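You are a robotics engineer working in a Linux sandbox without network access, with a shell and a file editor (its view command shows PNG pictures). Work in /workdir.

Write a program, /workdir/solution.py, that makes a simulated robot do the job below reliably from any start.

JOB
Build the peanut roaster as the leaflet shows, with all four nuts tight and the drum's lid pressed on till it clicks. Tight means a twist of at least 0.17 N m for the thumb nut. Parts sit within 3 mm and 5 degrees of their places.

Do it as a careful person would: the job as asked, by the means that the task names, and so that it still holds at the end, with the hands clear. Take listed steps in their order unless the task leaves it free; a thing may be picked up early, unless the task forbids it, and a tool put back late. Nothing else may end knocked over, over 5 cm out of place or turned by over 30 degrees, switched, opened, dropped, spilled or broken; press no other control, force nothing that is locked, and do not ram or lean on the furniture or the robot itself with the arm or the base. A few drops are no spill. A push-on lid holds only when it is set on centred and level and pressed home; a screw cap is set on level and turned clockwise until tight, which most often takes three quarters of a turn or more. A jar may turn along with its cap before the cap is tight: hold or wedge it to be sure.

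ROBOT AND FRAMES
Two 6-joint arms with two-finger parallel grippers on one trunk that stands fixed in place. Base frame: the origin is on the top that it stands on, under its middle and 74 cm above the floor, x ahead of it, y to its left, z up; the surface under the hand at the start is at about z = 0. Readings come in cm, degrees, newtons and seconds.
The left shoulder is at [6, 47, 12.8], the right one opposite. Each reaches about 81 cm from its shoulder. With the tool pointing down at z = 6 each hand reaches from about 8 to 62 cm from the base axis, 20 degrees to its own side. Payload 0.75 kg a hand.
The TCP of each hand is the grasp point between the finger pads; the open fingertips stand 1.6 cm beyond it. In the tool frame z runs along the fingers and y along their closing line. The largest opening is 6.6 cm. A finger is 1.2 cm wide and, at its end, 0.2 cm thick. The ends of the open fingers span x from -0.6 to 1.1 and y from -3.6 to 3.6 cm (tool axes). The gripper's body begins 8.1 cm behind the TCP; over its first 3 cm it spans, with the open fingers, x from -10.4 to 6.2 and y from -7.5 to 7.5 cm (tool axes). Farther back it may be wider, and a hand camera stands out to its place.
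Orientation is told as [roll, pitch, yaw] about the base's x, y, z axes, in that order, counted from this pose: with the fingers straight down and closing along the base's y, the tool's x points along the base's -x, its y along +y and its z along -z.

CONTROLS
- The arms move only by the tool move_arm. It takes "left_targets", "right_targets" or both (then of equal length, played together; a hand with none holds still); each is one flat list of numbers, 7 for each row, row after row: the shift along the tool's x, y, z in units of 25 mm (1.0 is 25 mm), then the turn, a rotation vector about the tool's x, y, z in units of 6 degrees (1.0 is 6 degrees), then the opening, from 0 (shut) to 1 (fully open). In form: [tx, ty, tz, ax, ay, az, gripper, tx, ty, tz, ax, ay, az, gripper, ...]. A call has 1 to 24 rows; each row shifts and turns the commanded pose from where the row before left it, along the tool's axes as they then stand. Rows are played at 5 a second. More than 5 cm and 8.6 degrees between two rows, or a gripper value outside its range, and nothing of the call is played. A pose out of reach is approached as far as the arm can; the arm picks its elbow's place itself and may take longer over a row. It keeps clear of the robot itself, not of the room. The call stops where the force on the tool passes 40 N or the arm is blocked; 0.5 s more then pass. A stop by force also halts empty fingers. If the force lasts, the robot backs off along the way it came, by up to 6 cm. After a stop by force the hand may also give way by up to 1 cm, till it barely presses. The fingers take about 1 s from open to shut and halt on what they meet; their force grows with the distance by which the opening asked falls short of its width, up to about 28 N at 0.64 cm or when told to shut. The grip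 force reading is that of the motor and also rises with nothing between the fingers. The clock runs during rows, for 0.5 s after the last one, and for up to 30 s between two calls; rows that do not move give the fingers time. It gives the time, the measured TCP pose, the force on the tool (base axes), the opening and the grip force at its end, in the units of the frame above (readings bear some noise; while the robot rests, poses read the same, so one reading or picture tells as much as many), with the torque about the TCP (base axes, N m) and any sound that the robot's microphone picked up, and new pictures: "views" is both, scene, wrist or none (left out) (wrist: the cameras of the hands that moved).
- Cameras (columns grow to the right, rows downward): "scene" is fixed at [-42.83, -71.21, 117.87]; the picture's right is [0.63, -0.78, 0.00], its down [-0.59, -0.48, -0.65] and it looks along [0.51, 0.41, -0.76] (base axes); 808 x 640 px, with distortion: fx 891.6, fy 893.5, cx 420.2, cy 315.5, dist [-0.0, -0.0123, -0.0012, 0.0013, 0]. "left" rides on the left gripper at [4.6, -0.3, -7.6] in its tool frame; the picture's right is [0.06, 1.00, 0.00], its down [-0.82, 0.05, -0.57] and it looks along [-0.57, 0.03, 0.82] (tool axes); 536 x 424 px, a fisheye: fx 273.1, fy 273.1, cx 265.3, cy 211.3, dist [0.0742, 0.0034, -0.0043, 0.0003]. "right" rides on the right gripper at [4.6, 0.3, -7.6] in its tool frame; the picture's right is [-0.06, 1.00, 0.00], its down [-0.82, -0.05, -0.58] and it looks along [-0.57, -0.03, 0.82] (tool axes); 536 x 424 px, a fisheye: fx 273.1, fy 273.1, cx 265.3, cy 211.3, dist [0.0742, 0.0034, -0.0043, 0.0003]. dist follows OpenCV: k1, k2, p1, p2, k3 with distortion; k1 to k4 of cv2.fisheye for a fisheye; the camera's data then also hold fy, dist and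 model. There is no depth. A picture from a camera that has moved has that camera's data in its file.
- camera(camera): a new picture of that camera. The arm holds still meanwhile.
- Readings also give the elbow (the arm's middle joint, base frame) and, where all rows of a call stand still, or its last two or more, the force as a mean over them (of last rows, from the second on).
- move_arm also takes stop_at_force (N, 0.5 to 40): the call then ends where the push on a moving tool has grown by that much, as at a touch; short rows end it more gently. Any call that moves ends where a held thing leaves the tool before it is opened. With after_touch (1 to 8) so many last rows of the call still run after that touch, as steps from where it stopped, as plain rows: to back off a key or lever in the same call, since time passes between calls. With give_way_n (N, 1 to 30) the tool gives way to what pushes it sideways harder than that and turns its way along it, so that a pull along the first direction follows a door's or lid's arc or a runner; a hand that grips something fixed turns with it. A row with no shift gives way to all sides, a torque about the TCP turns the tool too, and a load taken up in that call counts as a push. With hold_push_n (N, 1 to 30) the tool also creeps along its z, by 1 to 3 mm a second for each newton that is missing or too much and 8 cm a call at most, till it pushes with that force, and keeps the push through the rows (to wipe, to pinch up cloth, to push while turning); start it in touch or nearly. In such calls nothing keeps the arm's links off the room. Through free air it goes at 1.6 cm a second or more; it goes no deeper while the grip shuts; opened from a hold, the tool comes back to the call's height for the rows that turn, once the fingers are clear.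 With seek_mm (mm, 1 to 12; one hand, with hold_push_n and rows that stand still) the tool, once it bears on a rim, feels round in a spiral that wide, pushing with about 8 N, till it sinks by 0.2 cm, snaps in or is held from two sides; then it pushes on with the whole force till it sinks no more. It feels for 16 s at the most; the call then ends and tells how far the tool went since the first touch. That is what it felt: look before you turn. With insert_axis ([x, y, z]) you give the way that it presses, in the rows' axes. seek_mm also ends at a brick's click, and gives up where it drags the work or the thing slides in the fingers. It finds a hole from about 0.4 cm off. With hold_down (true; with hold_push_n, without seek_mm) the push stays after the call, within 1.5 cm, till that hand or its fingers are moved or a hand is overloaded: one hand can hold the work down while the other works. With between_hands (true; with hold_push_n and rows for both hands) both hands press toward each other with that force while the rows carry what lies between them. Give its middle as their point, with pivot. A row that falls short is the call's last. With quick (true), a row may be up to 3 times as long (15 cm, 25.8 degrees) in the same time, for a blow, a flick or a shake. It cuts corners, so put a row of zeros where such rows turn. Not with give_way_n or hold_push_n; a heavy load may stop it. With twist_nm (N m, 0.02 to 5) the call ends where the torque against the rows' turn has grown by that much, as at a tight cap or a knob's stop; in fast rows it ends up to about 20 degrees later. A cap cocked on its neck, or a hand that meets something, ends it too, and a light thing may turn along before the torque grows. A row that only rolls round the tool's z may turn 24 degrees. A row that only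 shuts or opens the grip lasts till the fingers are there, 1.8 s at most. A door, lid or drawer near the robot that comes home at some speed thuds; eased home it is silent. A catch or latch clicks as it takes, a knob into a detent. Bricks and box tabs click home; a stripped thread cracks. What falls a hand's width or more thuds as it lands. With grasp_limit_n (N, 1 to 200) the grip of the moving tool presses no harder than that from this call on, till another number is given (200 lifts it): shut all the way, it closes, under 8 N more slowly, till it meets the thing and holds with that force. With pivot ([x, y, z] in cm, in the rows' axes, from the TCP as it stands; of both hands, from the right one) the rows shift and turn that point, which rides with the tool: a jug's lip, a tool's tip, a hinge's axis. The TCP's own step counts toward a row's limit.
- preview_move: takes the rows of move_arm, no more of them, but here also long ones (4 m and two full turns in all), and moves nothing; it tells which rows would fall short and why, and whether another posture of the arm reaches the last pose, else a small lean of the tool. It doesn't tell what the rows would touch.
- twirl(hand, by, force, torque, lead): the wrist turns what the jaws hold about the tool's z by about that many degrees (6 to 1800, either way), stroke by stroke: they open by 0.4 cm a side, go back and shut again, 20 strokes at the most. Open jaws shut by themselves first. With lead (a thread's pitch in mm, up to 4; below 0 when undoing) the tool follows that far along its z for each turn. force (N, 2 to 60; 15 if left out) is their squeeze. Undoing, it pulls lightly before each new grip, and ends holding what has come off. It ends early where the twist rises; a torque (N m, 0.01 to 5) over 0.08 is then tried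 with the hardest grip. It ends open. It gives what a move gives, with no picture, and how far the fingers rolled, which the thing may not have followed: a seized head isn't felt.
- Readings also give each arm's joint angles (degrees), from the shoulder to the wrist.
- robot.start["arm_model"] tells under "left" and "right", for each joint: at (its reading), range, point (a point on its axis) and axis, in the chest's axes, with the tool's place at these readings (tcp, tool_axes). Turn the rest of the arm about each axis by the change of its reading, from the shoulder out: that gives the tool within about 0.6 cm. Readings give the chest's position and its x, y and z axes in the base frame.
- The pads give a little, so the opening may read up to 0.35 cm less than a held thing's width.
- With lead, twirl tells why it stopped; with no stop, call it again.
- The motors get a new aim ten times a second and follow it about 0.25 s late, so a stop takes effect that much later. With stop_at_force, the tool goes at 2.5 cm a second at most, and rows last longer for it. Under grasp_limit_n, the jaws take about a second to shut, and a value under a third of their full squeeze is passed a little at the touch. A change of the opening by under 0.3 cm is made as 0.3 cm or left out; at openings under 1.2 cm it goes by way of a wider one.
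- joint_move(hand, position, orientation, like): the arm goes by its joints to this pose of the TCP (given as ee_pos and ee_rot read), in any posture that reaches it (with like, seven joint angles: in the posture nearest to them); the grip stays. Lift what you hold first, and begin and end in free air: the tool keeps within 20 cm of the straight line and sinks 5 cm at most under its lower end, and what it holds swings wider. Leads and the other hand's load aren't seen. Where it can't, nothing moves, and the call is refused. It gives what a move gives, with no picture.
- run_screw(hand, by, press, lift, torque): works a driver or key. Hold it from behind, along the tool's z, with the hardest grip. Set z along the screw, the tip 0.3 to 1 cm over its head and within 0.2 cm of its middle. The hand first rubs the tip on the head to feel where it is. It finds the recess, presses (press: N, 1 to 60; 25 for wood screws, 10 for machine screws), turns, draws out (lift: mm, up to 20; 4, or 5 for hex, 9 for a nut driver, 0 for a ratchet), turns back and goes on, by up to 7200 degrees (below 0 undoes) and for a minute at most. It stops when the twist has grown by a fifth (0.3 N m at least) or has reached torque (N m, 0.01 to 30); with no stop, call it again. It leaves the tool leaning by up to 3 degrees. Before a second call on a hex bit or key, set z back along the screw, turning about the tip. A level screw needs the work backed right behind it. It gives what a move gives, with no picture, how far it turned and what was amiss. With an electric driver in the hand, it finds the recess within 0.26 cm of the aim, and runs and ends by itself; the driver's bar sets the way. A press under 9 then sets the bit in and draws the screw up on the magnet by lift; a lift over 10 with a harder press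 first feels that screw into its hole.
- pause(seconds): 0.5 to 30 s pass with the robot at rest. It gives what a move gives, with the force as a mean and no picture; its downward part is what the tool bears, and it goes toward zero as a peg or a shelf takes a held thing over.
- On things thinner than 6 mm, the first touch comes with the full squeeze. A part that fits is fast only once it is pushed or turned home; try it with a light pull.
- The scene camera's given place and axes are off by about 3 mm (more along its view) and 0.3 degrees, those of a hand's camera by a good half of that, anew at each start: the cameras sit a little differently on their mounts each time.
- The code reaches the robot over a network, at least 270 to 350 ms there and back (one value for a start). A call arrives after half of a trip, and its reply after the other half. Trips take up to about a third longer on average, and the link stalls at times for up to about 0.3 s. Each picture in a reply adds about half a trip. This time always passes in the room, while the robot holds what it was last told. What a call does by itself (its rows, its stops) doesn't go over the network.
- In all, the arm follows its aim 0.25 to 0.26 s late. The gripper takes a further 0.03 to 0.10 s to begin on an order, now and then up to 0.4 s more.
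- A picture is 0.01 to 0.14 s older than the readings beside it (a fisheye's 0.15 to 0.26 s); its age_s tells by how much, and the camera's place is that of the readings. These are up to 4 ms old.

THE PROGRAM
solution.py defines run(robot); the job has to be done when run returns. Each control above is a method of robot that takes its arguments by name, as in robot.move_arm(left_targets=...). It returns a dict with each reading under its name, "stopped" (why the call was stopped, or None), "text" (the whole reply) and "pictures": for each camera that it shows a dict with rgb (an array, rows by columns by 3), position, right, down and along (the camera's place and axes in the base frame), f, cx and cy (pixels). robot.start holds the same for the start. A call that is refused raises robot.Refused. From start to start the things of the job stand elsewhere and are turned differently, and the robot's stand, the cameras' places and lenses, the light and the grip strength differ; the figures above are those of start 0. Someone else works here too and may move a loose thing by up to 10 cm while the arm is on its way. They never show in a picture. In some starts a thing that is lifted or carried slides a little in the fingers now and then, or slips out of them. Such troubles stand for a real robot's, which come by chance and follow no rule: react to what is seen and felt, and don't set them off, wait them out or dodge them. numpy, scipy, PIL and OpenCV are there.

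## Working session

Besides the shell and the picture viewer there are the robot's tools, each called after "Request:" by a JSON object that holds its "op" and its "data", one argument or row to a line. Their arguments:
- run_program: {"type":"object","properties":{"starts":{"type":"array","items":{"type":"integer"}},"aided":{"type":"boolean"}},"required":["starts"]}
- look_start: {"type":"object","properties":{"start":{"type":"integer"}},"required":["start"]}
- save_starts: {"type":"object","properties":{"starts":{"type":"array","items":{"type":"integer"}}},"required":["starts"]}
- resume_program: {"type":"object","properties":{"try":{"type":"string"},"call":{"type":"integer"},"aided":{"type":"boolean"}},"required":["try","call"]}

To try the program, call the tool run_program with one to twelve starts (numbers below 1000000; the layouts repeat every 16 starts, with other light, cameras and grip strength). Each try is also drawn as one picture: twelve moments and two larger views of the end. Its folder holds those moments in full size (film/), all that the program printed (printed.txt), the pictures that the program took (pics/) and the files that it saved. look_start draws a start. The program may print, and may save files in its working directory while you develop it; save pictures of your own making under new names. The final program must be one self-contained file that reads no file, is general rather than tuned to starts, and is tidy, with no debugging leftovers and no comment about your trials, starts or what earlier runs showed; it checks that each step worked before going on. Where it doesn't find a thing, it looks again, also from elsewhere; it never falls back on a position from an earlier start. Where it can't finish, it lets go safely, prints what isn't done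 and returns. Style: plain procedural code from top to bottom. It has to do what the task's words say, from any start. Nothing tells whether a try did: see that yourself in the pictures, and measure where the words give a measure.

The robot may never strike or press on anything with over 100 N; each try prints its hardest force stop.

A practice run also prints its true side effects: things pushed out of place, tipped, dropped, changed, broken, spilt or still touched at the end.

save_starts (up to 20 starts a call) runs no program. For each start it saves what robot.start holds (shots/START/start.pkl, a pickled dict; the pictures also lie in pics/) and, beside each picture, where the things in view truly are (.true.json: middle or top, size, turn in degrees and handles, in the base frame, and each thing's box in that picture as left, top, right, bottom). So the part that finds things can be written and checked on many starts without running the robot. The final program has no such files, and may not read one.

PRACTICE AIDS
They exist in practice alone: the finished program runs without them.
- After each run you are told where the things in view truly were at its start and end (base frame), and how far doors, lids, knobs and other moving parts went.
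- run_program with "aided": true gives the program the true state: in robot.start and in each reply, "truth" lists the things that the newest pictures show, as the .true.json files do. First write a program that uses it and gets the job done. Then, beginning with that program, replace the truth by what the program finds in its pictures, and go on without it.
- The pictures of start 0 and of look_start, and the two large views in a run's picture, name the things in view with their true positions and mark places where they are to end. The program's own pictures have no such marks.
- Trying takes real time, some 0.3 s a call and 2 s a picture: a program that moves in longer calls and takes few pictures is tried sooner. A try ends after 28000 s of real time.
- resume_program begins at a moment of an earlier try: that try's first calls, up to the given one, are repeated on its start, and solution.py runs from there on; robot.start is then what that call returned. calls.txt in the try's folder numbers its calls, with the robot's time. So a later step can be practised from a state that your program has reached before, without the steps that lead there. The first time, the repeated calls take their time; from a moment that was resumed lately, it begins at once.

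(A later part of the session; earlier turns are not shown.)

```bash
cd /workdir && cat dev/mock.py dev/state.py dev/cache.py dev/logwrap.py; cat src/b_models.py
```

```text
"""Runs solution.py on an ideal robot with stubbed vision, to catch slips in the code: mock.py <start with cached survey>"""
import sys,pickle,os,time,traceback,numpy as np
st=int(sys.argv[1]);os.makedirs('/tmp/mock',exist_ok=True);os.chdir('/tmp/mock')
if os.path.exists('notes.txt'): os.remove('notes.txt')
G={};exec(compile(open('/workdir/solution.py').read(),'solution.py','exec'),G);globals().update({k:v for k,v in G.items() if k[:2]!='__'})
start=pickle.load(open(f'/workdir/shots/{st}/start.pkl','rb'))
class Mock:
    class Refused(Exception): pass
    def __init__(s):
        s.start=start;s.T={h:read_tool(start,h) for h in HANDS};s.w={h:6.6 for h in HANDS};s.t=0
    def reply(s,dt):
        s.t+=dt;r=dict(start,time=s.t,stopped=None,text='chest axes',pictures={},truth=[])
        for h in HANDS:
            q=joints_for(h,s.T[h]);q=q+droop(h,q,ARMS[h]['way']);T=tool_at(h,q)
            r[h+'_ee_pos']=T[:3,3].tolist();r[h+'_ee_rot']=Rotation.from_matrix(T[:3,:3]@DOWN).as_euler('xyz',degrees=True).tolist();r[h+'_grip_width']=s.w[h]
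        f=sys._getframe()
        while f:
            if f.f_code.co_name=='press_lid' and f.f_locals.get('depth',0)>1: r['text']+='\nheard: snap'
            if f.f_code.co_name=='screw_down' and f.f_locals.get('turned',0)>0 and 'twist' in f.f_locals:
                for h in HANDS: r[h+'_ft_torque']=[0,0,.4]
                f.f_locals['nut']['pose']=base()['pose']@shift(*f.f_locals['nut']['seat'][:2,3],7)
            f=f.f_back
        s.last=r;return r
    def move_arm(s,**k):
        for h in HANDS:
            if h+'_targets' in k:
                rows=np.array(k[h+'_targets']).reshape(-1,7);assert 1<=len(rows)<=24
                for row in rows:
                    d=row[:6]*ROW_UNITS
                    assert norm(d[:3])<=5 and (norm(d[3:])<=8.6 or (norm(d[:5])<1e-6 and abs(d[5])<=24)) and 0<=row[6]<=1,row
                    s.T[h]=s.T[h]@step_pose(d);w=row[6]*6.6
                    if w<0.1:
                        f=sys._getframe()
                        while f and 'grasp' not in f.f_locals: f=f.f_back
                        w=(ARMS[h]['held']['width'] if ARMS[h]['held'] else f.f_locals['grasp'].get('width',2.4) if f else 2.4)-0.05
                    s.w[h]=w
        return s.reply(len(rows)/5+.8)
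    def joint_move(s,hand,position,orientation,like=None):
        s.T[hand]=pose(position,Rotation.from_euler('xyz',orientation,degrees=True).as_matrix()@DOWN);return s.reply(1)
    def pause(s,seconds): return s.reply(seconds)
    def twirl(s,**k): return s.reply(10)
    def camera(s,camera):
        p=dict(start['pictures'][camera])
        if camera!='scene':
            C=read_tool(s.last,camera)@ARMS[camera]['told mount'];p.update(position=C[:3,3],right=C[:3,0],down=C[:3,1],along=C[:3,2])
        return {'pictures':{camera:p}}
real_fit=G['fit_shape']
def fake_fit(views,shape,frame,doubt,blockers=(),spreads=(1,),prior=None,axes=np.eye(3)):
    r=real_fit(views,shape,frame,doubt,blockers,(1,),prior,axes);return dict(r,pose=frame if prior is None else prior,score=0.75)
G['fit_shape']=fake_fit;G['slide_jointly']=lambda views,maps,shape,frame,*a,**k:(0.5,frame);G['colour_fit']=lambda *a:0.8
G['checkpoint']=lambda tag:None
if len(sys.argv)>2: exec(open(sys.argv[2]).read())
G['run'](Mock())


def tru(hand, p=None):
    p = p or ARMS[hand]["held"]["part"]
    ts = [t for t in ROBOT["reply"].get("truth") or [] if norm(np.array(t["centre"]) - apply(p["pose"], SHAPES[p["kind"]]["middle"])) < 1.2 and "base" not in t["name"]]
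    return (ts[0]["foot_top_z"], ts[0]["tilt"], ts[0]["yaw"]) if ts else ""


def state_key():
    import hashlib
    r = ROBOT["reply"]
    return "/workdir/cache/st_%s.pkl" % hashlib.md5(repr([r["time"], r["left_ee_pos"], r["right_ee_pos"]]).encode()).hexdigest()[:12]


def checkpoint(tag):
    import pickle
    call("pause", seconds=0.5)
    arms = {h: {k: v for k, v in ARMS[h].items() if k != "optics"} for h in HANDS}
    lens = {h: {k: v for k, v in ARMS[h]["optics"]["lens"].items() if k != "rgb"} for h in HANDS}
    WORLD["time"] = ROBOT["reply"]["time"]
    pickle.dump((WORLD, arms, TABLE_HUES, lens, tag), open(state_key(), "wb"))
    note("CHECKPOINT", tag)


def begin(robot):
    """-> tag of the checkpoint resumed from, or None"""
    import pickle
    if robot.start["time"] > 0.2:
        ROBOT.update(link=robot, reply=robot.start)
        import glob
        states = [pickle.load(open(f, "rb")) for f in glob.glob("/workdir/cache/st_*.pkl")]
        w, arms, hues, lens, tag = min(states, key=lambda s: sum(np.abs(s[1][h]["aim"] - read_joints(h)).sum() for h in HANDS) + abs(s[0].get("time", robot.start["time"] + 2) - robot.start["time"]))
        WORLD.update(w); TABLE_HUES.update(hues); ARMS.update(arms)
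        for h in HANDS: ARMS[h]["optics"] = make_view(dict(lens[h], rgb=np.zeros((424, 536, 3), np.uint8)))
        return tag
    connect(robot)
    cached_survey()


def dump():
    import pickle
    arms = {h: {k: v for k, v in ARMS[h].items() if k != "optics"} for h in HANDS}
    r = {k: v for k, v in ROBOT["reply"].items() if k != "pictures"}
    pickle.dump((WORLD, arms, TABLE_HUES, r), open("dump_%d.pkl" % len(DEVLOG["calls"]), "wb"))


TRUE_KINDS = {'roaster base':'base','ash pan':'pan','grate bar':'bar','long side panel':'long','short end panel':'short','red bridge':'bridge','brass bearing':'bearing','roasting drum':'drum','thumb nut':'nut'}


def truth_miss(part):
    import itertools
    r = next((c[2] for c in DEVLOG["calls"][::-1] if c[2].get("truth")), {})
    ts = [t for t in r.get("truth") or [] if TRUE_KINDS.get(t["name"]) == part["kind"]]
    if not ts: return ""
    t = min(ts, key=lambda t: norm(np.array(t["centre"]) - middle_of(part)))
    d = middle_of(part) - t["centre"]
    return "true %s tilt %s" % (np.round(d, 1), t["tilt"]) if norm(d) < 4 or part["kind"] != "nut" else ""


def cached_survey():
    import pickle, os, hashlib
    s = ROBOT["reply"]
    key = hashlib.md5(repr([list(s["pictures"][c]["position"]) for c in ("scene", "left", "right")] + [s["pictures"]["scene"]["f"]]).encode()).hexdigest()[:10]
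    f = "/workdir/cache/%s.pkl" % key
    if os.path.exists(f):
        w, arms, hues = pickle.load(open(f, "rb"))
        WORLD.update(w); TABLE_HUES.update(hues); WORLD["wall"] = w["edge"] + 2.5
        for h in HANDS: ARMS[h].update(arms[h])
        drive({hand: [PARK * SIGNS[hand]] for hand in HANDS})
    else:
        survey()
        data = (WORLD, {h: {k: ARMS[h][k] for k in ("mount", "errors")} for h in HANDS}, TABLE_HUES)
        pickle.dump(data, open("survey.pkl", "wb"))
        try: pickle.dump(data, open(f, "wb"))
        except Exception as e: print("no cache", e)
    WORLD["key"] = key
    print(key, " ".join("%s%.2f" % (t["kind"][:3], t.get("merit", 0)) for t in WORLD["things"]))


# ---- development log
import pickle, time, traceback
DEVLOG = {"calls": [], "notes": []}
class Logged:
    def __init__(self, robot):
        self.robot, self.start, self.Refused = robot, robot.start, robot.Refused
        DEVLOG["start"] = self.strip(robot.start)
    def strip(self, r):
        return dict(r, pictures={c: {k: v for k, v in p.items() if k != "rgb"} for c, p in (r.get("pictures") or {}).items()})
    def __getattr__(self, name):
        def f(**kw):
            try:
                r = getattr(self.robot, name)(**kw)
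            except self.Refused as e:
                DEVLOG["calls"].append((name, kw, {"refused": str(e)})); note("REFUSED", name, str(e)[:300]); raise
            DEVLOG["calls"].append((name, kw, self.strip(r)))
            if r.get("stopped"): note("STOPPED", name, r["stopped"])
            return r
        return f
def note(*words):
    np.set_printoptions(suppress=True, linewidth=250, precision=2)
    line = "[%d %.0fs] " % (len(DEVLOG["calls"]), ROBOT["reply"]["time"]) + " ".join(("%.2f" % w) if isinstance(w, float) else str(w) for w in words)
    DEVLOG["notes"].append(line)
    with open("notes.txt", "a") as f: f.write(line + "\n")
real_run = run
def run(robot):
    t0 = time.time()
    try:
        real_run(Logged(robot))
    except Exception:
        print(traceback.format_exc()[-1500:])
    finally:
        pickle.dump(DEVLOG, open("log.pkl", "wb")); print("real %.0f cpu %.0f" % (time.time() - t0, time.process_time()))


# ---------------------------------------------------------------- the parts
# Each part's frame has its origin under the middle, x along its length and z up.
# The drum's origin is on its axis, with the crank toward +x and the neck up.

POST_X, POST_Y = 8.8, 5.8
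RACK_SLOTS = (("long", 6, 12.1), ("long", 6, 8.3), ("short", 7, 4.5), ("short", 7, 0.7))


def base_shape():
    x, y = POST_X, POST_Y
    post = [box(x - 0.88, x + 0.88, y + 0.2, y + 0.88, 1, 6.2), box(x + 0.2, x + 0.88, y - 0.88, y + 0.88, 1, 6.2),
            box(x - 0.88, x - 0.2, y - 0.88, y - 0.2, 1, 6.2), box(x - 0.4, x + 0.88, y - 0.4, y + 0.88, 1, 6.2),
            lathe([(0.3, 6.2), (0.3, 8.0), (0.2, 8.2)], centre=(x, y), sides=24)]
    ribs = mirrored([box(-4.47, 4.47, 4.52, 4.82, 1, 1.3)], [1]) + mirrored([box(7.37, 7.67, -2.47, 2.47, 1, 1.3)], [0])
    return make_shape([rounded_slab(10.5, 7.5, 1.0, 0.35)] + mirrored(post, [0, 1]) + ribs)


def pan_shape():
    cuts = [-7.25] + [x + side * 0.48 for x in (-4.8, -1.6, 1.6, 4.8) for side in (-1, 1)] + [7.25]
    wall = [box(-7.25, 7.25, 4.11, 4.4, 0.38, 1.38)]
    wall += [box(a, b, 4.11, 4.4, 1.38, 2) for a, b in zip(cuts[::2], cuts[1::2])]
    end = box(6.96, 7.25, -4.11, 4.11, 0.38, 2)
    return make_shape([box(-7.25, 7.25, -4.4, 4.4, 0, 0.38)] + mirrored(wall, [1]) + mirrored([end], [0]))


def bar_shape():
    return make_shape([box(-5, 5, -0.4, 0.4, 0.42, 2), box(-3.9, 3.9, -0.4, 0.4, 0, 0.42)], spacing=0.2)


def panel_shape(half, holes):
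    rims = [(circle(0.28, side * 0.15, 1, (2.0 * i - holes + 1, 2.37), 12), np.array([0.0, side, 0.0]))
            for side in (-1, 1) for i in range(holes)]
    return make_shape([box(-half, half, -0.15, 0.15, 0, 5.1)], rims, 0.2)


def bridge_shape():
    prong = extrude([(1.16, 3.77), (2.07, 3.77), (2.07, 6), (1.16, 6)], -0.68, 0.68, 1)
    rims = [(circle(0.355, z, 2, (x, 0), 16), UP * way) for x in (-POST_Y, POST_Y) for z, way in ((0, -1), (0.75, 1))]
    solids = [box(-6.8, 6.8, -1, 1, 0, 0.75), box(-2.07, 2.07, -0.68, 0.68, 0.75, 3.77)] + mirrored([prong], [0])
    return make_shape(solids, rims, 0.2)


def bearing_shape():
    def prong(width, lo, hi):
        return extrude([(0.555, 0), (width, 0), (width, 2.8), (0.905, 2.8), (0.555, 1.97)], lo, hi, 1)

    prongs = mirrored([prong(1.1, -0.78, 0.78)] + mirrored([prong(1.6, 0.78, 1.1)], [1]), [0])
    return make_shape([box(-0.555, 0.555, -1.1, 1.1, 0, 0.78)] + prongs, spacing=0.12)


def nut_shape():
    rims = [(circle(0.35, 1.5, sides=20), UP), (circle(0.35, 0, sides=20), -UP)]
    return make_shape([lathe([(1.14, 0.45), (1.14, 1.5)], sides=48), lathe([(0.7, 0), (0.7, 0.45)])], rims, 0.12)


def lid_shape():
    knob = lathe([(0.7, 1.07), (0.7, 2.4), (0.55, 2.6)], sides=24)
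    return make_shape([lathe([(2.31, 0), (2.31, 1.07)], sides=64), knob], spacing=0.15)


def drum_shape():
    ends = mirrored([lathe([(4.3, 6.13), (4.3, 6.47)], 0, sides=48), lathe([(0.91, 6.47), (0.91, 7.38)], 0, sides=24)], [0])
    handle = lathe([(0.83, 11.6), (0.83, 16.2), (0.58, 16.63), (0.23, 16.8)], 0, (0, -5.41), 24)
    solids = [lathe([(4.21, -6.13), (4.21, 6.13)], 0, sides=48), lathe([(0.4, -10.6), (0.4, 11.05)], 0, sides=24),
              lathe([(2.03, 3), (2.03, 5.9)], sides=48), box(11.05, 11.6, -0.77, 0.77, -6.3, 0.67), handle]
    return make_shape(solids + ends, [(circle(1.81, 5.9, sides=48), UP)])


def cradle_board_shape():
    pegs = [lathe([(0.28, 1), (0.28, 1.9)], centre=(-11.1, 12.15 - 5.62 * i), sides=8) for i in range(4)]
    forks = [box(x0, x1, y - 0.5, y + 0.5, 1, top) for y in (-5.5, 11.45)
             for x0, x1, top in ((9.0, 9.9, 8.6), (9.9, 11.1, 7.4), (11.1, 12.0, 8.6))]
    return make_shape([box(-15, 15, -15, 15, 0, 1)] + pegs + forks, spacing=0.4)


def rack_board_shape():
    jaws = [(x, 11.2 - 3.8 * i, 0.45, 1.6) for x in (-12.1, -6.5) for i in range(4)]
    jaws += [(x + end * {"long": 6.1, "short": 3.3}[kind], y, 0.2, 2.2) for kind, x, y in RACK_SLOTS for end in (-1, 1)]
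    blocks = [box(x - 0.5, x + 0.5, y + side * gap, y + side * (gap + 0.5), 1, top) for x, y, gap, top in jaws for side in (-1, 1)]
    return make_shape([box(-15, 15, -13.45, 13.45, 0, 1)] + blocks, spacing=0.4)


SHAPES = {"base": base_shape(), "pan": pan_shape(), "bar": bar_shape(), "long": panel_shape(8.35, 7),
          "short": panel_shape(5.35, 4), "bridge": bridge_shape(), "bearing": bearing_shape(),
          "nut": nut_shape(), "lid": lid_shape(), "drum": drum_shape(),
          "cradle": cradle_board_shape(), "rack": rack_board_shape(),
          "leaflet": make_shape([extrude([(0, 0.1), (14.2, 26.2), (14.4, 26.1), (0.2, 0)], -21, 21, 1)], spacing=1)}


# ---------------------------------------------------------------- the gripper and the room

FINGER = [np.array([[x, y, 1.5 - back] for back in (0, 5.6) for x in (0.89 + 0.186 * back, -0.11 - 0.369 * back)
                    for y in (0.104 * back - 0.02, 0.14 + 0.464 * back)]),
          extrude([(-2.2, -4.1), (1.9, -4.1), (2.6, -6), (-2.45, -5.9), (-2.3, -8.1), (2.3, -8.1)], 0.4, 2.9, 1),
          lathe([(0.85, 0.4), (0.85, 2.6)], 1, (2.25, -5.5), 8)]
FINGERS = {side: make_shape([solid * [1, side, 1] for solid in FINGER]) for side in (-1, 1)}
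OPEN_BLADES = make_shape(mirrored([FINGER[0] + [0, 3.3, 0]], [1]), spacing=0.12)
OPEN_TIPS = with_edges(OPEN_BLADES, OPEN_BLADES["points"][:, 2] > -3)
PALM = make_shape([box(-2.6, 2.6, -7.5, 7.5, -11.2, -8.1), box(-10.4, -2.6, -2.4, 2.4, -13.5, -8.1),
                   box(2.6, 6.2, -1.6, 1.6, -10.5, -6.8), box(-3.2, 3.2, -3.5, 3.5, -23, -11.2)], spacing=1)
UPPER_LINK = make_shape([box(-8, -3.5, -3.2, 3.2, 10, 32), box(-3.5, 2.5, -4.5, 4.5, 27, 33)], spacing=2)
FORE_LINK = make_shape([box(-2.5, 2.5, -4, 4, 0, 30)], spacing=2)
ARM_FOOT = make_shape([lathe([(10.8, 0), (10.8, 1.2)], sides=12), lathe([(7.6, 1.2), (7.6, 8)], sides=12),
                       lathe([(6, 8), (6, 16)], sides=12)], spacing=1)
TABLE = make_shape([box(-30, 90, -90, 90, -20, 0)], spacing=200)
WALL = make_shape([box(15, 90, 0, 20, 0, 90)], spacing=200)
BACK_WALL = make_shape([box(73, 90, -90, 90, 0, 90)], spacing=200)
POLE = make_shape([lathe([(6, 0), (6, 70)], sides=8)], spacing=2)
```

```bash
cd /workdir && cat src/g_find.py src/f_survey.py
```

```text
# ---------------------------------------------------------------- finding things by colour and outline

COLOURS = {"base": "dark", "bar": "dark", "pan": "steel", "drum": "steel", "long": "blue", "short": "blue", "bridge": "red",
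           "bearing": "brass", "nut": "brass", "lid": "brass", "cradle": "wood", "rack": "wood", "leaflet": "paper"}
# Limits of the logarithms of red over green, blue over green and green, counted from those of the table.
HUES = {"dark": (0.035, 0.24, -0.16, 0.14, -9, -0.36), "steel": (0.04, 0.17, -0.12, 0.1, -0.65, 9),
        "blue": (-9, 0.03, 0.12, 9, -9, 9), "red": (0.5, 9, -0.3, 9, -9, 9), "brass": (0.1, 9, -9, -0.54, -9, 9),
        "wood": (0.17, 0.45, -0.52, -0.14, -9, 9), "paper": (0.04, 0.2, -0.15, 0.1, 0.05, 9),
        "table": (-0.1, 0.04, -0.08, 0.06, -0.9, 9)}
FIXTURES, ROUND, PANELS = ("base", "cradle", "rack", "leaflet"), ("nut", "lid"), ("long", "short")
RESTS = {"bar": [np.eye(4), spin(x=90), spin(x=-90), spin(x=180)], "pan": [np.eye(4)],
         "long": [np.eye(4), spin(x=90), spin(x=-90)], "short": [np.eye(4), spin(x=90), spin(x=-90)],
         "bridge": [np.eye(4), spin(x=86), spin(x=-86)], "lid": [np.eye(4), spin(x=135)],
         "bearing": [np.eye(4), spin(x=180)] + [spin(x=turn) for turn in (-90, 90)] + [spin(y=turn) for turn in (-90, 90)],
         "nut": [spin(x=turn) for turn in range(-135, 181, 45)],
         "drum": [spin(x=roll) for roll in (0, -25, 25, -55, 55)]}
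LEANS = {"bar": [spin(x=turn) for turn in (-135, -45, 45, 135)], "pan": [spin(x=turn) for turn in (-25, 25, 180)] + [spin(y=-15), spin(y=15)],
         "long": [spin(x=turn) for turn in (-70, -45, -20, 20, 45, 70)], "short": [spin(x=turn) for turn in (-70, -45, -20, 20, 45, 70)],
         "bridge": [spin(x=turn) for turn in (-115, -55, -25, 25, 55, 115, 180)], "lid": [spin(x=turn) for turn in (30, 60, 90, 180)],
         "bearing": [spin(*turn * axis) for turn in (-135, -45, 45, 135) for axis in np.eye(3)[:2]], "nut": [],
         "drum": [spin(x=roll) for roll in (-150, -120, -85, 85, 120, 150, 180)]}
# The turns after which a part looks much the same.
FLIPS = {kind: turned_about((0, 0, height), spin(x=180)) for kind, height in (("long", 2.55), ("short", 2.55), ("bar", 1.0), ("nut", 0.975), ("lid", 0.535))}
FLIPS["drum"] = spin(z=180)
COUNTS = {"drum": 1, "pan": 1, "long": 2, "short": 2, "bridge": 2, "lid": 1, "bearing": 2, "nut": 4, "bar": 4}
FLOOR = np.stack(np.meshgrid(np.arange(0, 72, 0.5), np.arange(-68, 68, 0.5), 0.0, indexing="ij"), axis=-1)[:, :, 0]


def hue_of(view):
    levels = np.log(cv2.GaussianBlur(view["lens"]["rgb"].astype(np.float32), (0, 0), 0.8) + 8)
    return cv2.transform(levels, np.float32([[1, -1, 0], [0, -1, 1], [0, 1, 0]]))


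def learn_table_colour(views):
    """Note how one camera shows the table, which fills most of its views."""
    points, samples = FLOOR[20::4, 20:-20:4].reshape(-1, 3), []
    for view in views:
        pixels = pixels_of(view, points)
        x, y = pixels[in_picture(view, pixels, 20) & unhidden(view, points, ())].astype(int).T
        samples.append(hue_of(view)[y, x])
    samples = np.vstack(samples)
    greenish = samples[samples[:, 0] < np.percentile(samples[:, 0], 45)]
    alike = np.abs(samples - np.median(greenish, axis=0))[:, :2].max(axis=1) < 0.04
    TABLE_HUES[views[0]["hand"]] = np.median(samples[alike], axis=0)


def colour_map(view, colour):
    """From 0 to 1, how well each pixel has this colour."""
    if "colours" not in view:
        hue, view["colours"] = hue_of(view) - TABLE_HUES[view["hand"]], {}
        for name, limits in HUES.items():
            margin = np.minimum(hue - np.float32(limits[::2]), np.float32(limits[1::2]) - hue) / np.float32([0.04, 0.05, 0.25])
            view["colours"][name] = (255 * np.clip(0.5 + margin.min(axis=2), 0, 1)).astype(np.uint8)
    return view["colours"][colour] / np.float32(255)


def evidence(view, colour, known):
    """1 where the view shows this colour, -1 where it shows another, 0 where it shows the robot or a known thing."""
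    covered = view.setdefault("covered", {})
    if "robot" not in covered:
        robot = view["robot"] + [(ARM_FOOT, shift(*SHOULDERS[hand][:2])) for hand in HANDS]
        covered["robot"] = np.any([grown(silhouette(view, *item), 3) for item in robot], axis=0)
    blind = covered["robot"].copy()
    for thing in known:
        key = thing["pose"].tobytes()
        if COLOURS[thing["kind"]] != "wood":
            if key not in covered:
                outline = grown(silhouette(view, SHAPES[thing["kind"]], thing["pose"]), 2) > 0
                covered[key] = outline & ((colour_map(view, COLOURS[thing["kind"]]) > 0.2) | (thing["kind"] in ("leaflet", "drum")))
            blind |= covered[key]
    return (2 * colour_map(view, colour) - 1) * ~blind


def agreement(views, maps, height):
    """For each place over the floor plan, how far the views agree that it has the colour."""
    sums, weights = 0, 0.7
    for view, colour in zip(views, maps):
        pixels = pixels_of(view, FLOOR + [0, 0, height]).astype(np.float32)
        votes = cv2.remap(colour, pixels, None, cv2.INTER_LINEAR) * in_picture(view, pixels, 12)
        sums, weights = sums + votes, weights + np.abs(votes)
    return sums / weights


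def find_table_edge(views):
    """How far to the left the table goes."""
    table = agreement(views, [evidence(view, "table", []) for view in views], 0)[30:-10].mean(axis=0)
    return FLOOR[0, np.argmax(np.cumsum(np.where(FLOOR[0, :, 1] < 50, 1, table))), 1]


def spots(views, maps, known, heights, size, count):
    """The places on the table where a patch of about this size has the colour, the best first."""
    usable = (FLOOR[..., 1] < WORLD["edge"]) & (np.min([norm(FLOOR - SHOULDERS[hand], axis=2) for hand in HANDS], axis=0) < 70)
    usable &= norm(FLOOR, axis=2) > 7
    for leaflet in (thing for thing in known if thing["kind"] == "leaflet"):
        x, y, _ = np.moveaxis(apply(inv(leaflet["pose"]), FLOOR), 2, 0)
        usable &= (x < -0.5) | (np.abs(y) > 21.5)
    layers = [np.maximum(agreement(views, maps, height), 0) * usable for height in heights]
    layers = [cv2.GaussianBlur(layer, (0, 0), size) - 0.7 * cv2.GaussianBlur(layer, (0, 0), 2.5 * size) for layer in layers]
    best, level, found = np.max(layers, axis=0), np.argmax(layers, axis=0), []
    while len(found) < count and best.max() > 0.03:
        at = np.unravel_index(best.argmax(), best.shape)
        found.append(FLOOR[at] + [0, 0, heights[level[at]]])
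        best[norm(FLOOR - FLOOR[at], axis=2) < 1 + min(1.5 * size, 2.5)] = 0
    return found


def best_views(views, place, radius, count):
    """The numbers of the views that show most of a ball round the place."""
    points = place + radius * 0.7 * box(-1, 1, -1, 1, 0, 0.3)
    worth = [np.mean(in_picture(view, pixels_of(view, points), 10) & unhidden(view, points, ())) ** 2
             * view["lens"]["f"] * (view["camera"][2, 3] - place[2]) / np.sum((view["camera"][:3, 3] - place) ** 2) for view in views]
    return [i for i in np.argsort(worth)[::-1][:count] if worth[i] > 0.5]


def colour_fit(views, maps, shape, frame):
    """How far the colour fills the shape's outline and stops there."""
    sums = np.zeros((2, 2))
    for view, colour in zip(views, maps):
        inside = silhouette(view, shape, frame)
        for row, mask in zip(sums, (inside, grown(inside, 4) - grown(inside, 1))):
            votes = colour[mask > 0]
            row += votes.sum(), np.abs(votes).sum() + 0.15 * len(votes) + 1
    return sums[0, 0] / sums[0, 1] - 0.5 * sums[1, 0] / sums[1, 1]


def resting(kind, turn, place, ground):
    """The pose of a thing turned so, with its middle over the place and its lowest point (the drum: its axis) at this height."""
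    corners = np.zeros((1, 3)) if kind == "drum" else apply(turn, SHAPES[kind]["corners"])
    x, y, _ = (corners.min(axis=0) + corners.max(axis=0)) / 2
    return shift(place[0] - x, place[1] - y, ground - corners[:, 2].min()) @ turn


def blockers_near(things, place, reach):
    return [(SHAPES[thing["kind"]], thing["pose"]) for thing in things
            if norm(apply(thing["pose"], SHAPES[thing["kind"]]["middle"]) - place) < reach + SHAPES[thing["kind"]]["radius"]]


def squared(kind, frame):
    """The same pose, with a round part turned about its own axis till its x axis lies level."""
    if kind not in ROUND or abs(frame[2, 2]) > 0.995:
        return frame
    level = unit(np.cross(UP, frame[:3, 2]))
    return pose(frame[:3, 3], np.c_[level, np.cross(frame[:3, 2], level), frame[:3, 2]])


def judge(kind, frame, views, maps, known, spreads=(3, 2, 2, 1.5, 1, 1)):
    """Fit a thing of this kind from a pose near its own, and tell how convincing that is."""
    shape = SHAPES[kind]
    doubt = [1, 1, 0.03, 0.1, 0.1, 5] if kind in FIXTURES else [1, 1, 1, 12, 12, 12]
    fit = fit_shape(views, shape, frame, doubt, blockers_near(known, frame[:3, 3], shape["radius"] + 8), spreads)
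    fit["pose"] = squared(kind, fit["pose"])
    sunk = max(0.0, -0.3 - apply(fit["pose"], shape["corners"])[:, 2].min())
    return dict(fit, kind=kind, merit=fit["score"] + 0.3 * colour_fit(views, maps, shape, fit["pose"]) - 0.2 * sunk - 0.04 * (fit["pose"][2, 2] < -0.4))


def climb(views, maps, shape, frame):
    """Turn and slide the shape step by step as long as it fits the views better."""
    rises = (-0.6, -0.3, 0, 0.3, 0.6)
    best = slide_jointly(views, maps, shape, frame, 1.0, rises)
    for angle in (16, 8, 4):
        for _ in range(4):
            middle = apply(best[1], shape["middle"])
            turned = [turned_about(middle, spin(*(way * axis))) @ best[1] for axis in best[1][:3, :3].T for way in (-angle, angle)]
            better = max((slide_jointly(views, maps, shape, start, 1.0, rises) for start in turned), key=lambda found: found[0])
            if better[0] <= best[0]:
                break
            best = better
    return best


def search_near(kind, place, views, maps, known, turns, grounds, thorough=False):
    """The likeliest pose of a thing of this kind near the place."""
    shape = SHAPES[kind]
    chosen = best_views(views, place, min(shape["radius"], 8), 10 if kind == "drum" else 6)
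    if not chosen:
        return {"merit": -1.0}
    views, maps, rises = [views[i] for i in chosen], [maps[i] for i in chosen], np.array(grounds) - grounds[0]
    rough = [slide_jointly(views[:4], maps, shape, resting(kind, turn, place, grounds[0]), 1 + min(0.45 * shape["radius"], 4), rises)
             for turn in turns]
    fine, twist = [], min(20 / shape["radius"], 5)
    for _, frame in sorted(rough, key=lambda found: -found[0])[:6]:
        turned = [turned_about(apply(frame, shape["middle"]), spin(z=yaw)) @ frame for yaw in (-twist, 0, twist)]
        fine.append(max((slide_jointly(views, maps, shape, start, 1.3, (-0.5, 0, 0.5)) for start in turned), key=lambda found: found[0]))
    fine = sorted(fine, key=lambda found: -found[0])[:4 if thorough else 3]
    fine += [climb(views[:4], maps, shape, frame) for _, frame in fine if thorough]
    best = max((judge(kind, frame, views, maps, known) for _, frame in fine), key=lambda fit: fit["merit"])
    if kind in FLIPS:
        best = max(best, judge(kind, best["pose"] @ FLIPS[kind], views, maps, known), key=lambda fit: fit["merit"])
    return best


def turns_of(kind, thorough):
    """The ways in which a part may lie."""
    step = 30 if kind in ROUND else 15 if kind == "bearing" else 10
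    return [spin(z=yaw) @ rest for rest in RESTS[kind] + LEANS[kind] * thorough for yaw in range(0, 360 if kind == "lid" else 180, step)
            if yaw == 0 or kind not in ROUND or abs(rest[2, 2]) < 0.99]


def find_part(kind, views, known, thorough, tried):
    """The likeliest part of a kind that is none of the known things, or None.

    It is looked for on the table and the boards, and if thorough also leaning or lying on other things.
    """
    maps = [evidence(view, COLOURS[kind], known) for view in views]
    heights = np.arange(0.5, 13, 1.0) if thorough else {"drum": (5, 8), "long": (0.5, 2.5, 4.5), "short": (0.5, 2.5, 4.5)}.get(kind, (0.8, 1.7, 2.6))
    size = 1.3 if kind == "bar" else 0.6 * SHAPES[kind]["radius"] ** 0.8
    best = {"merit": FOUND - 0.08 * (kind == "drum")}
    for place in spots(views, maps, known, heights, size, 4 if thorough else 10):
        key = (*place, thorough)
        if key not in tried:
            grounds = (4.3, 5.3, 6.5, 7.8) if kind == "drum" else (0, 0.5, 1)
            if thorough:
                grounds = max(place[2] - 3.5, 4.3) + np.arange(5) if kind == "drum" else max(place[2] - 2.5, 0) + np.arange(0, 2.6, 0.5)
            tried[key] = search_near(kind, place, views, maps, known, turns_of(kind, thorough), grounds, thorough)
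        if tried[key]["merit"] > best["merit"] and is_apart(tried[key], known):
            best = tried[key]
        if is_sure(best, kind):
            break
    return best if "pose" in best else None


def is_sure(fit, kind):
    return fit["merit"] > SURE - 0.15 * (kind == "drum")


def is_apart(thing, others):
    """Whether the thing does not lie deep in one of the others."""
    shape = SHAPES[thing["kind"]]
    for other in others:
        points = apply(inv(other["pose"]) @ thing["pose"], shape["skin"])
        if np.mean(depth_outside(SHAPES[other["kind"]], points) < (0.15 if COLOURS[other["kind"]] == COLOURS[thing["kind"]] else -0.1)) > 0.4:
            return False
    return True


def find_board(kind, side, views, known):
    """The wooden board on this side."""
    maps = [evidence(view, "wood", known) for view in views]
    wood = ((agreement(views, maps, 1) > -0.3) * (side * FLOOR[..., 1] > 0)).astype(np.float32)
    offsets, guesses = FLOOR[:101, :101] - FLOOR[50, 50], []
    for yaw in range(-45, 45):
        beyond = (np.abs(apply(spin(z=-yaw), offsets)) - SHAPES[kind]["corners"].max(axis=0))[..., :2].max(axis=2)
        merits = cv2.filter2D(wood, -1, (np.clip(-2 * beyond, -1, 1) * (np.abs(beyond) < 3)).astype(np.float32), borderType=cv2.BORDER_CONSTANT)
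        guesses.append((merits.max(), pose(FLOOR[np.unravel_index(merits.argmax(), merits.shape)]) @ spin(z=yaw)))
    frame = max(guesses, key=lambda guess: guess[0])[1]
    chosen = best_views(views, frame[:3, 3], 10, 8)
    views, maps = [views[i] for i in chosen], [maps[i] for i in chosen]
    return judge(kind, slide_jointly(views, maps, SHAPES[kind], frame, 0.6, [0])[1], views, maps, known)


def find_leaflet(views, known):
    maps = [evidence(view, "paper", known) for view in views]
    return search_near("leaflet", np.array([60.0, 1, 12]), views, maps, known, [spin(z=yaw) for yaw in range(-20, 21, 4)], [0])


def find_racked_panels(rack, views, known):
    """The panels that stand in the rack's slots."""
    panels = [{"kind": kind, "pose": rack["pose"] @ shift(x, y, 1)} for kind, x, y in RACK_SLOTS]
    for _ in range(2):
        for number, panel in enumerate(panels):
            others = known + panels[:number] + panels[number + 1:]
            near = [views[i] for i in best_views(views, panel["pose"][:3, 3] + 3 * UP, 6, 6)]
            maps = [evidence(view, "blue", others) for view in near]
            blockers = blockers_near(others, panel["pose"][:3, 3], 12)
            frame = slide_jointly(near, maps, SHAPES[panel["kind"]], panel["pose"], 0.6, [0], blockers)[1]
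            panels[number] = judge(panel["kind"], frame, near, maps, others)
    return [panel for panel in panels if panel["merit"] > FOUND - 0.08]


TABLE_HUES = {}
FOUND, SURE = 0.58, 0.78


# ---------------------------------------------------------------- finding the base and calibrating the arms

ARM_DOUBT = np.array([1, 0.7, 0.7, 3, 2, 3, 0.35, 0.35, 0.15, 0.3, 0.4, 0.3, 0.04, 0.04, 0.06, 0.2, 0.2, 0.2])
SCENE_DOUBT = np.array([0.3, 0.3, 0.6, 0.3, 0.3, 0.3])
SIGHTING_NOISE = np.array([0.03, 0.03, 0.04, 0.15, 0.15, 0.1])


def best_fit(views, shape, frames, doubt, blockers=(), **options):
    return max((fit_shape(views, shape, frame, doubt, blockers, **options) for frame in frames), key=lambda fit: fit["score"])


def calibrate_mount(hand, views):
    """Find where the hand's camera sits from how it sees the open fingers."""
    told = ARMS[hand]["told mount"]
    views = [dict(view, camera=told, robot=[]) for view in views]
    slid = sorted((slide_shape(view, OPEN_TIPS, np.eye(4), 14) for view in views[:4]), key=lambda found: -found[0])[0][1]
    tip = np.array([0.4, 0, 1.0])
    starts = [shift(*(apply(slid, tip) - tip + depth * unit(tip - told[:3, 3]))) for depth in (-0.3, 0, 0.3)]
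    fit = best_fit(views[::2], OPEN_TIPS, starts, [0.25] * 3 + [0.25] * 3, prior=np.eye(4))
    ARMS[hand]["mount"] = inv(fit["pose"]) @ told


def search_base(scene):
    """The base's likeliest pose on the table in front of the robot."""
    dark, eye = evidence(scene, "dark", []), scene["camera"][:3, 3]
    found = [slide_shape(scene, SHAPES["base"], shift(33, 0) @ spin(z=yaw), 90, 3 * dark) for yaw in range(-180, 0, 4)]
    starts = []
    for _, frame in sorted(found, key=lambda item: -item[0])[:6]:
        place = eye + (frame[:3, 3] - eye) * eye[2] / (eye[2] - frame[2, 3])
        starts.append(slide_shape(scene, SHAPES["base"], pose(place) @ spin(z=heading(frame[:3, 0])), 8, dark)[1])
    return best_fit([scene], SHAPES["base"], starts, [2, 2, 0.3, 0.3, 0.3, 5])


def sight_base(view, frame, reach):
    """How the view shows the base, where it may be off by reach pixels."""
    shape, starts = SHAPES["base"], [frame]
    if reach:
        roll = view["camera"][:3, 2] * (1 if view["hand"] else 0)
        turned = [pose(frame[:3, 3]) @ spin(*(angle * roll)) @ pose(turn=frame[:3, :3]) for angle in (-6, -3, 0, 3, 6)]
        starts = [found[1] for found in sorted((slide_shape(view, shape, start, reach) for start in turned), key=lambda found: -found[0])[:2]]
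    fit = best_fit([view], shape, starts, [2, 2, 2, 4, 4, 4])
    spread = inv(fit["information"] + 1e-2 * np.eye(6)) + np.diag(SIGHTING_NOISE ** 2)
    return dict(fit, view=view, seen=inv(view["camera"]) @ fit["pose"], weight=np.linalg.cholesky(inv(spread)).T)


def solve_errors(sightings, base, told_scene):
    """The arms' errors, the scene camera's pose and the base's pose that explain the sightings best."""
    def unpack(x):
        errors = {hand: arm_errors(hand, x[18 * i:18 * i + 18] * ARM_DOUBT) for i, hand in enumerate(HANDS)}
        return errors, told_scene @ step_pose(x[36:42] * SCENE_DOUBT), base @ shift(*x[42:44]) @ spin(z=x[44])

    def misses(x):
        errors, scene, frame = unpack(x)
        rows = []
        for sighting in sightings:
            hand = sighting["view"]["hand"]
            camera = true_tool(errors[hand], hand, sighting["view"]["postures"][hand][0]) @ ARMS[hand]["mount"] if hand else scene
            miss = sighting["weight"] @ pose_step(inv(camera @ sighting["seen"]) @ frame)
            rows.append(miss / (1 + miss @ miss / 25) ** 0.35)
        return np.concatenate(rows + [x[:42]])

    solution = least_squares(misses, np.zeros(45), max_nfev=15, ftol=1e-3)
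    return unpack(solution.x)


def calibrate(views, scene):
    """Find the base, and from its pictures how far the arms and cameras are from where they are read."""
    for hand in HANDS:
        calibrate_mount(hand, [view for view in views if view["hand"] == hand])
    learn_table_colour([scene])
    found, told_scene = search_base(scene), scene["camera"]
    base = pose([*found["pose"][:2, 3], 0]) @ spin(z=wrap(heading(found["pose"][:3, 0]) + 90, 180) - 90)
    for reach in (40, 0):
        near = [aim_view(view) for view in views if norm(view["camera"][:2, 3] - base[:2, 3]) < 30] + [scene]
        sightings = [sight_base(view, base, reach) for view in near]
        sightings = [sighting for sighting in sightings if sighting["length"] > 300]
        errors, scene["camera"], base = solve_errors(sightings, base, told_scene)
        for hand in HANDS:
            ARMS[hand]["errors"] = errors[hand]
    WORLD["scene"] = scene["camera"]
    for view in views + [scene]:
        aim_view(view)
    for hand in HANDS:
        learn_table_colour([view for view in views if view["hand"] == hand])
    return base
```

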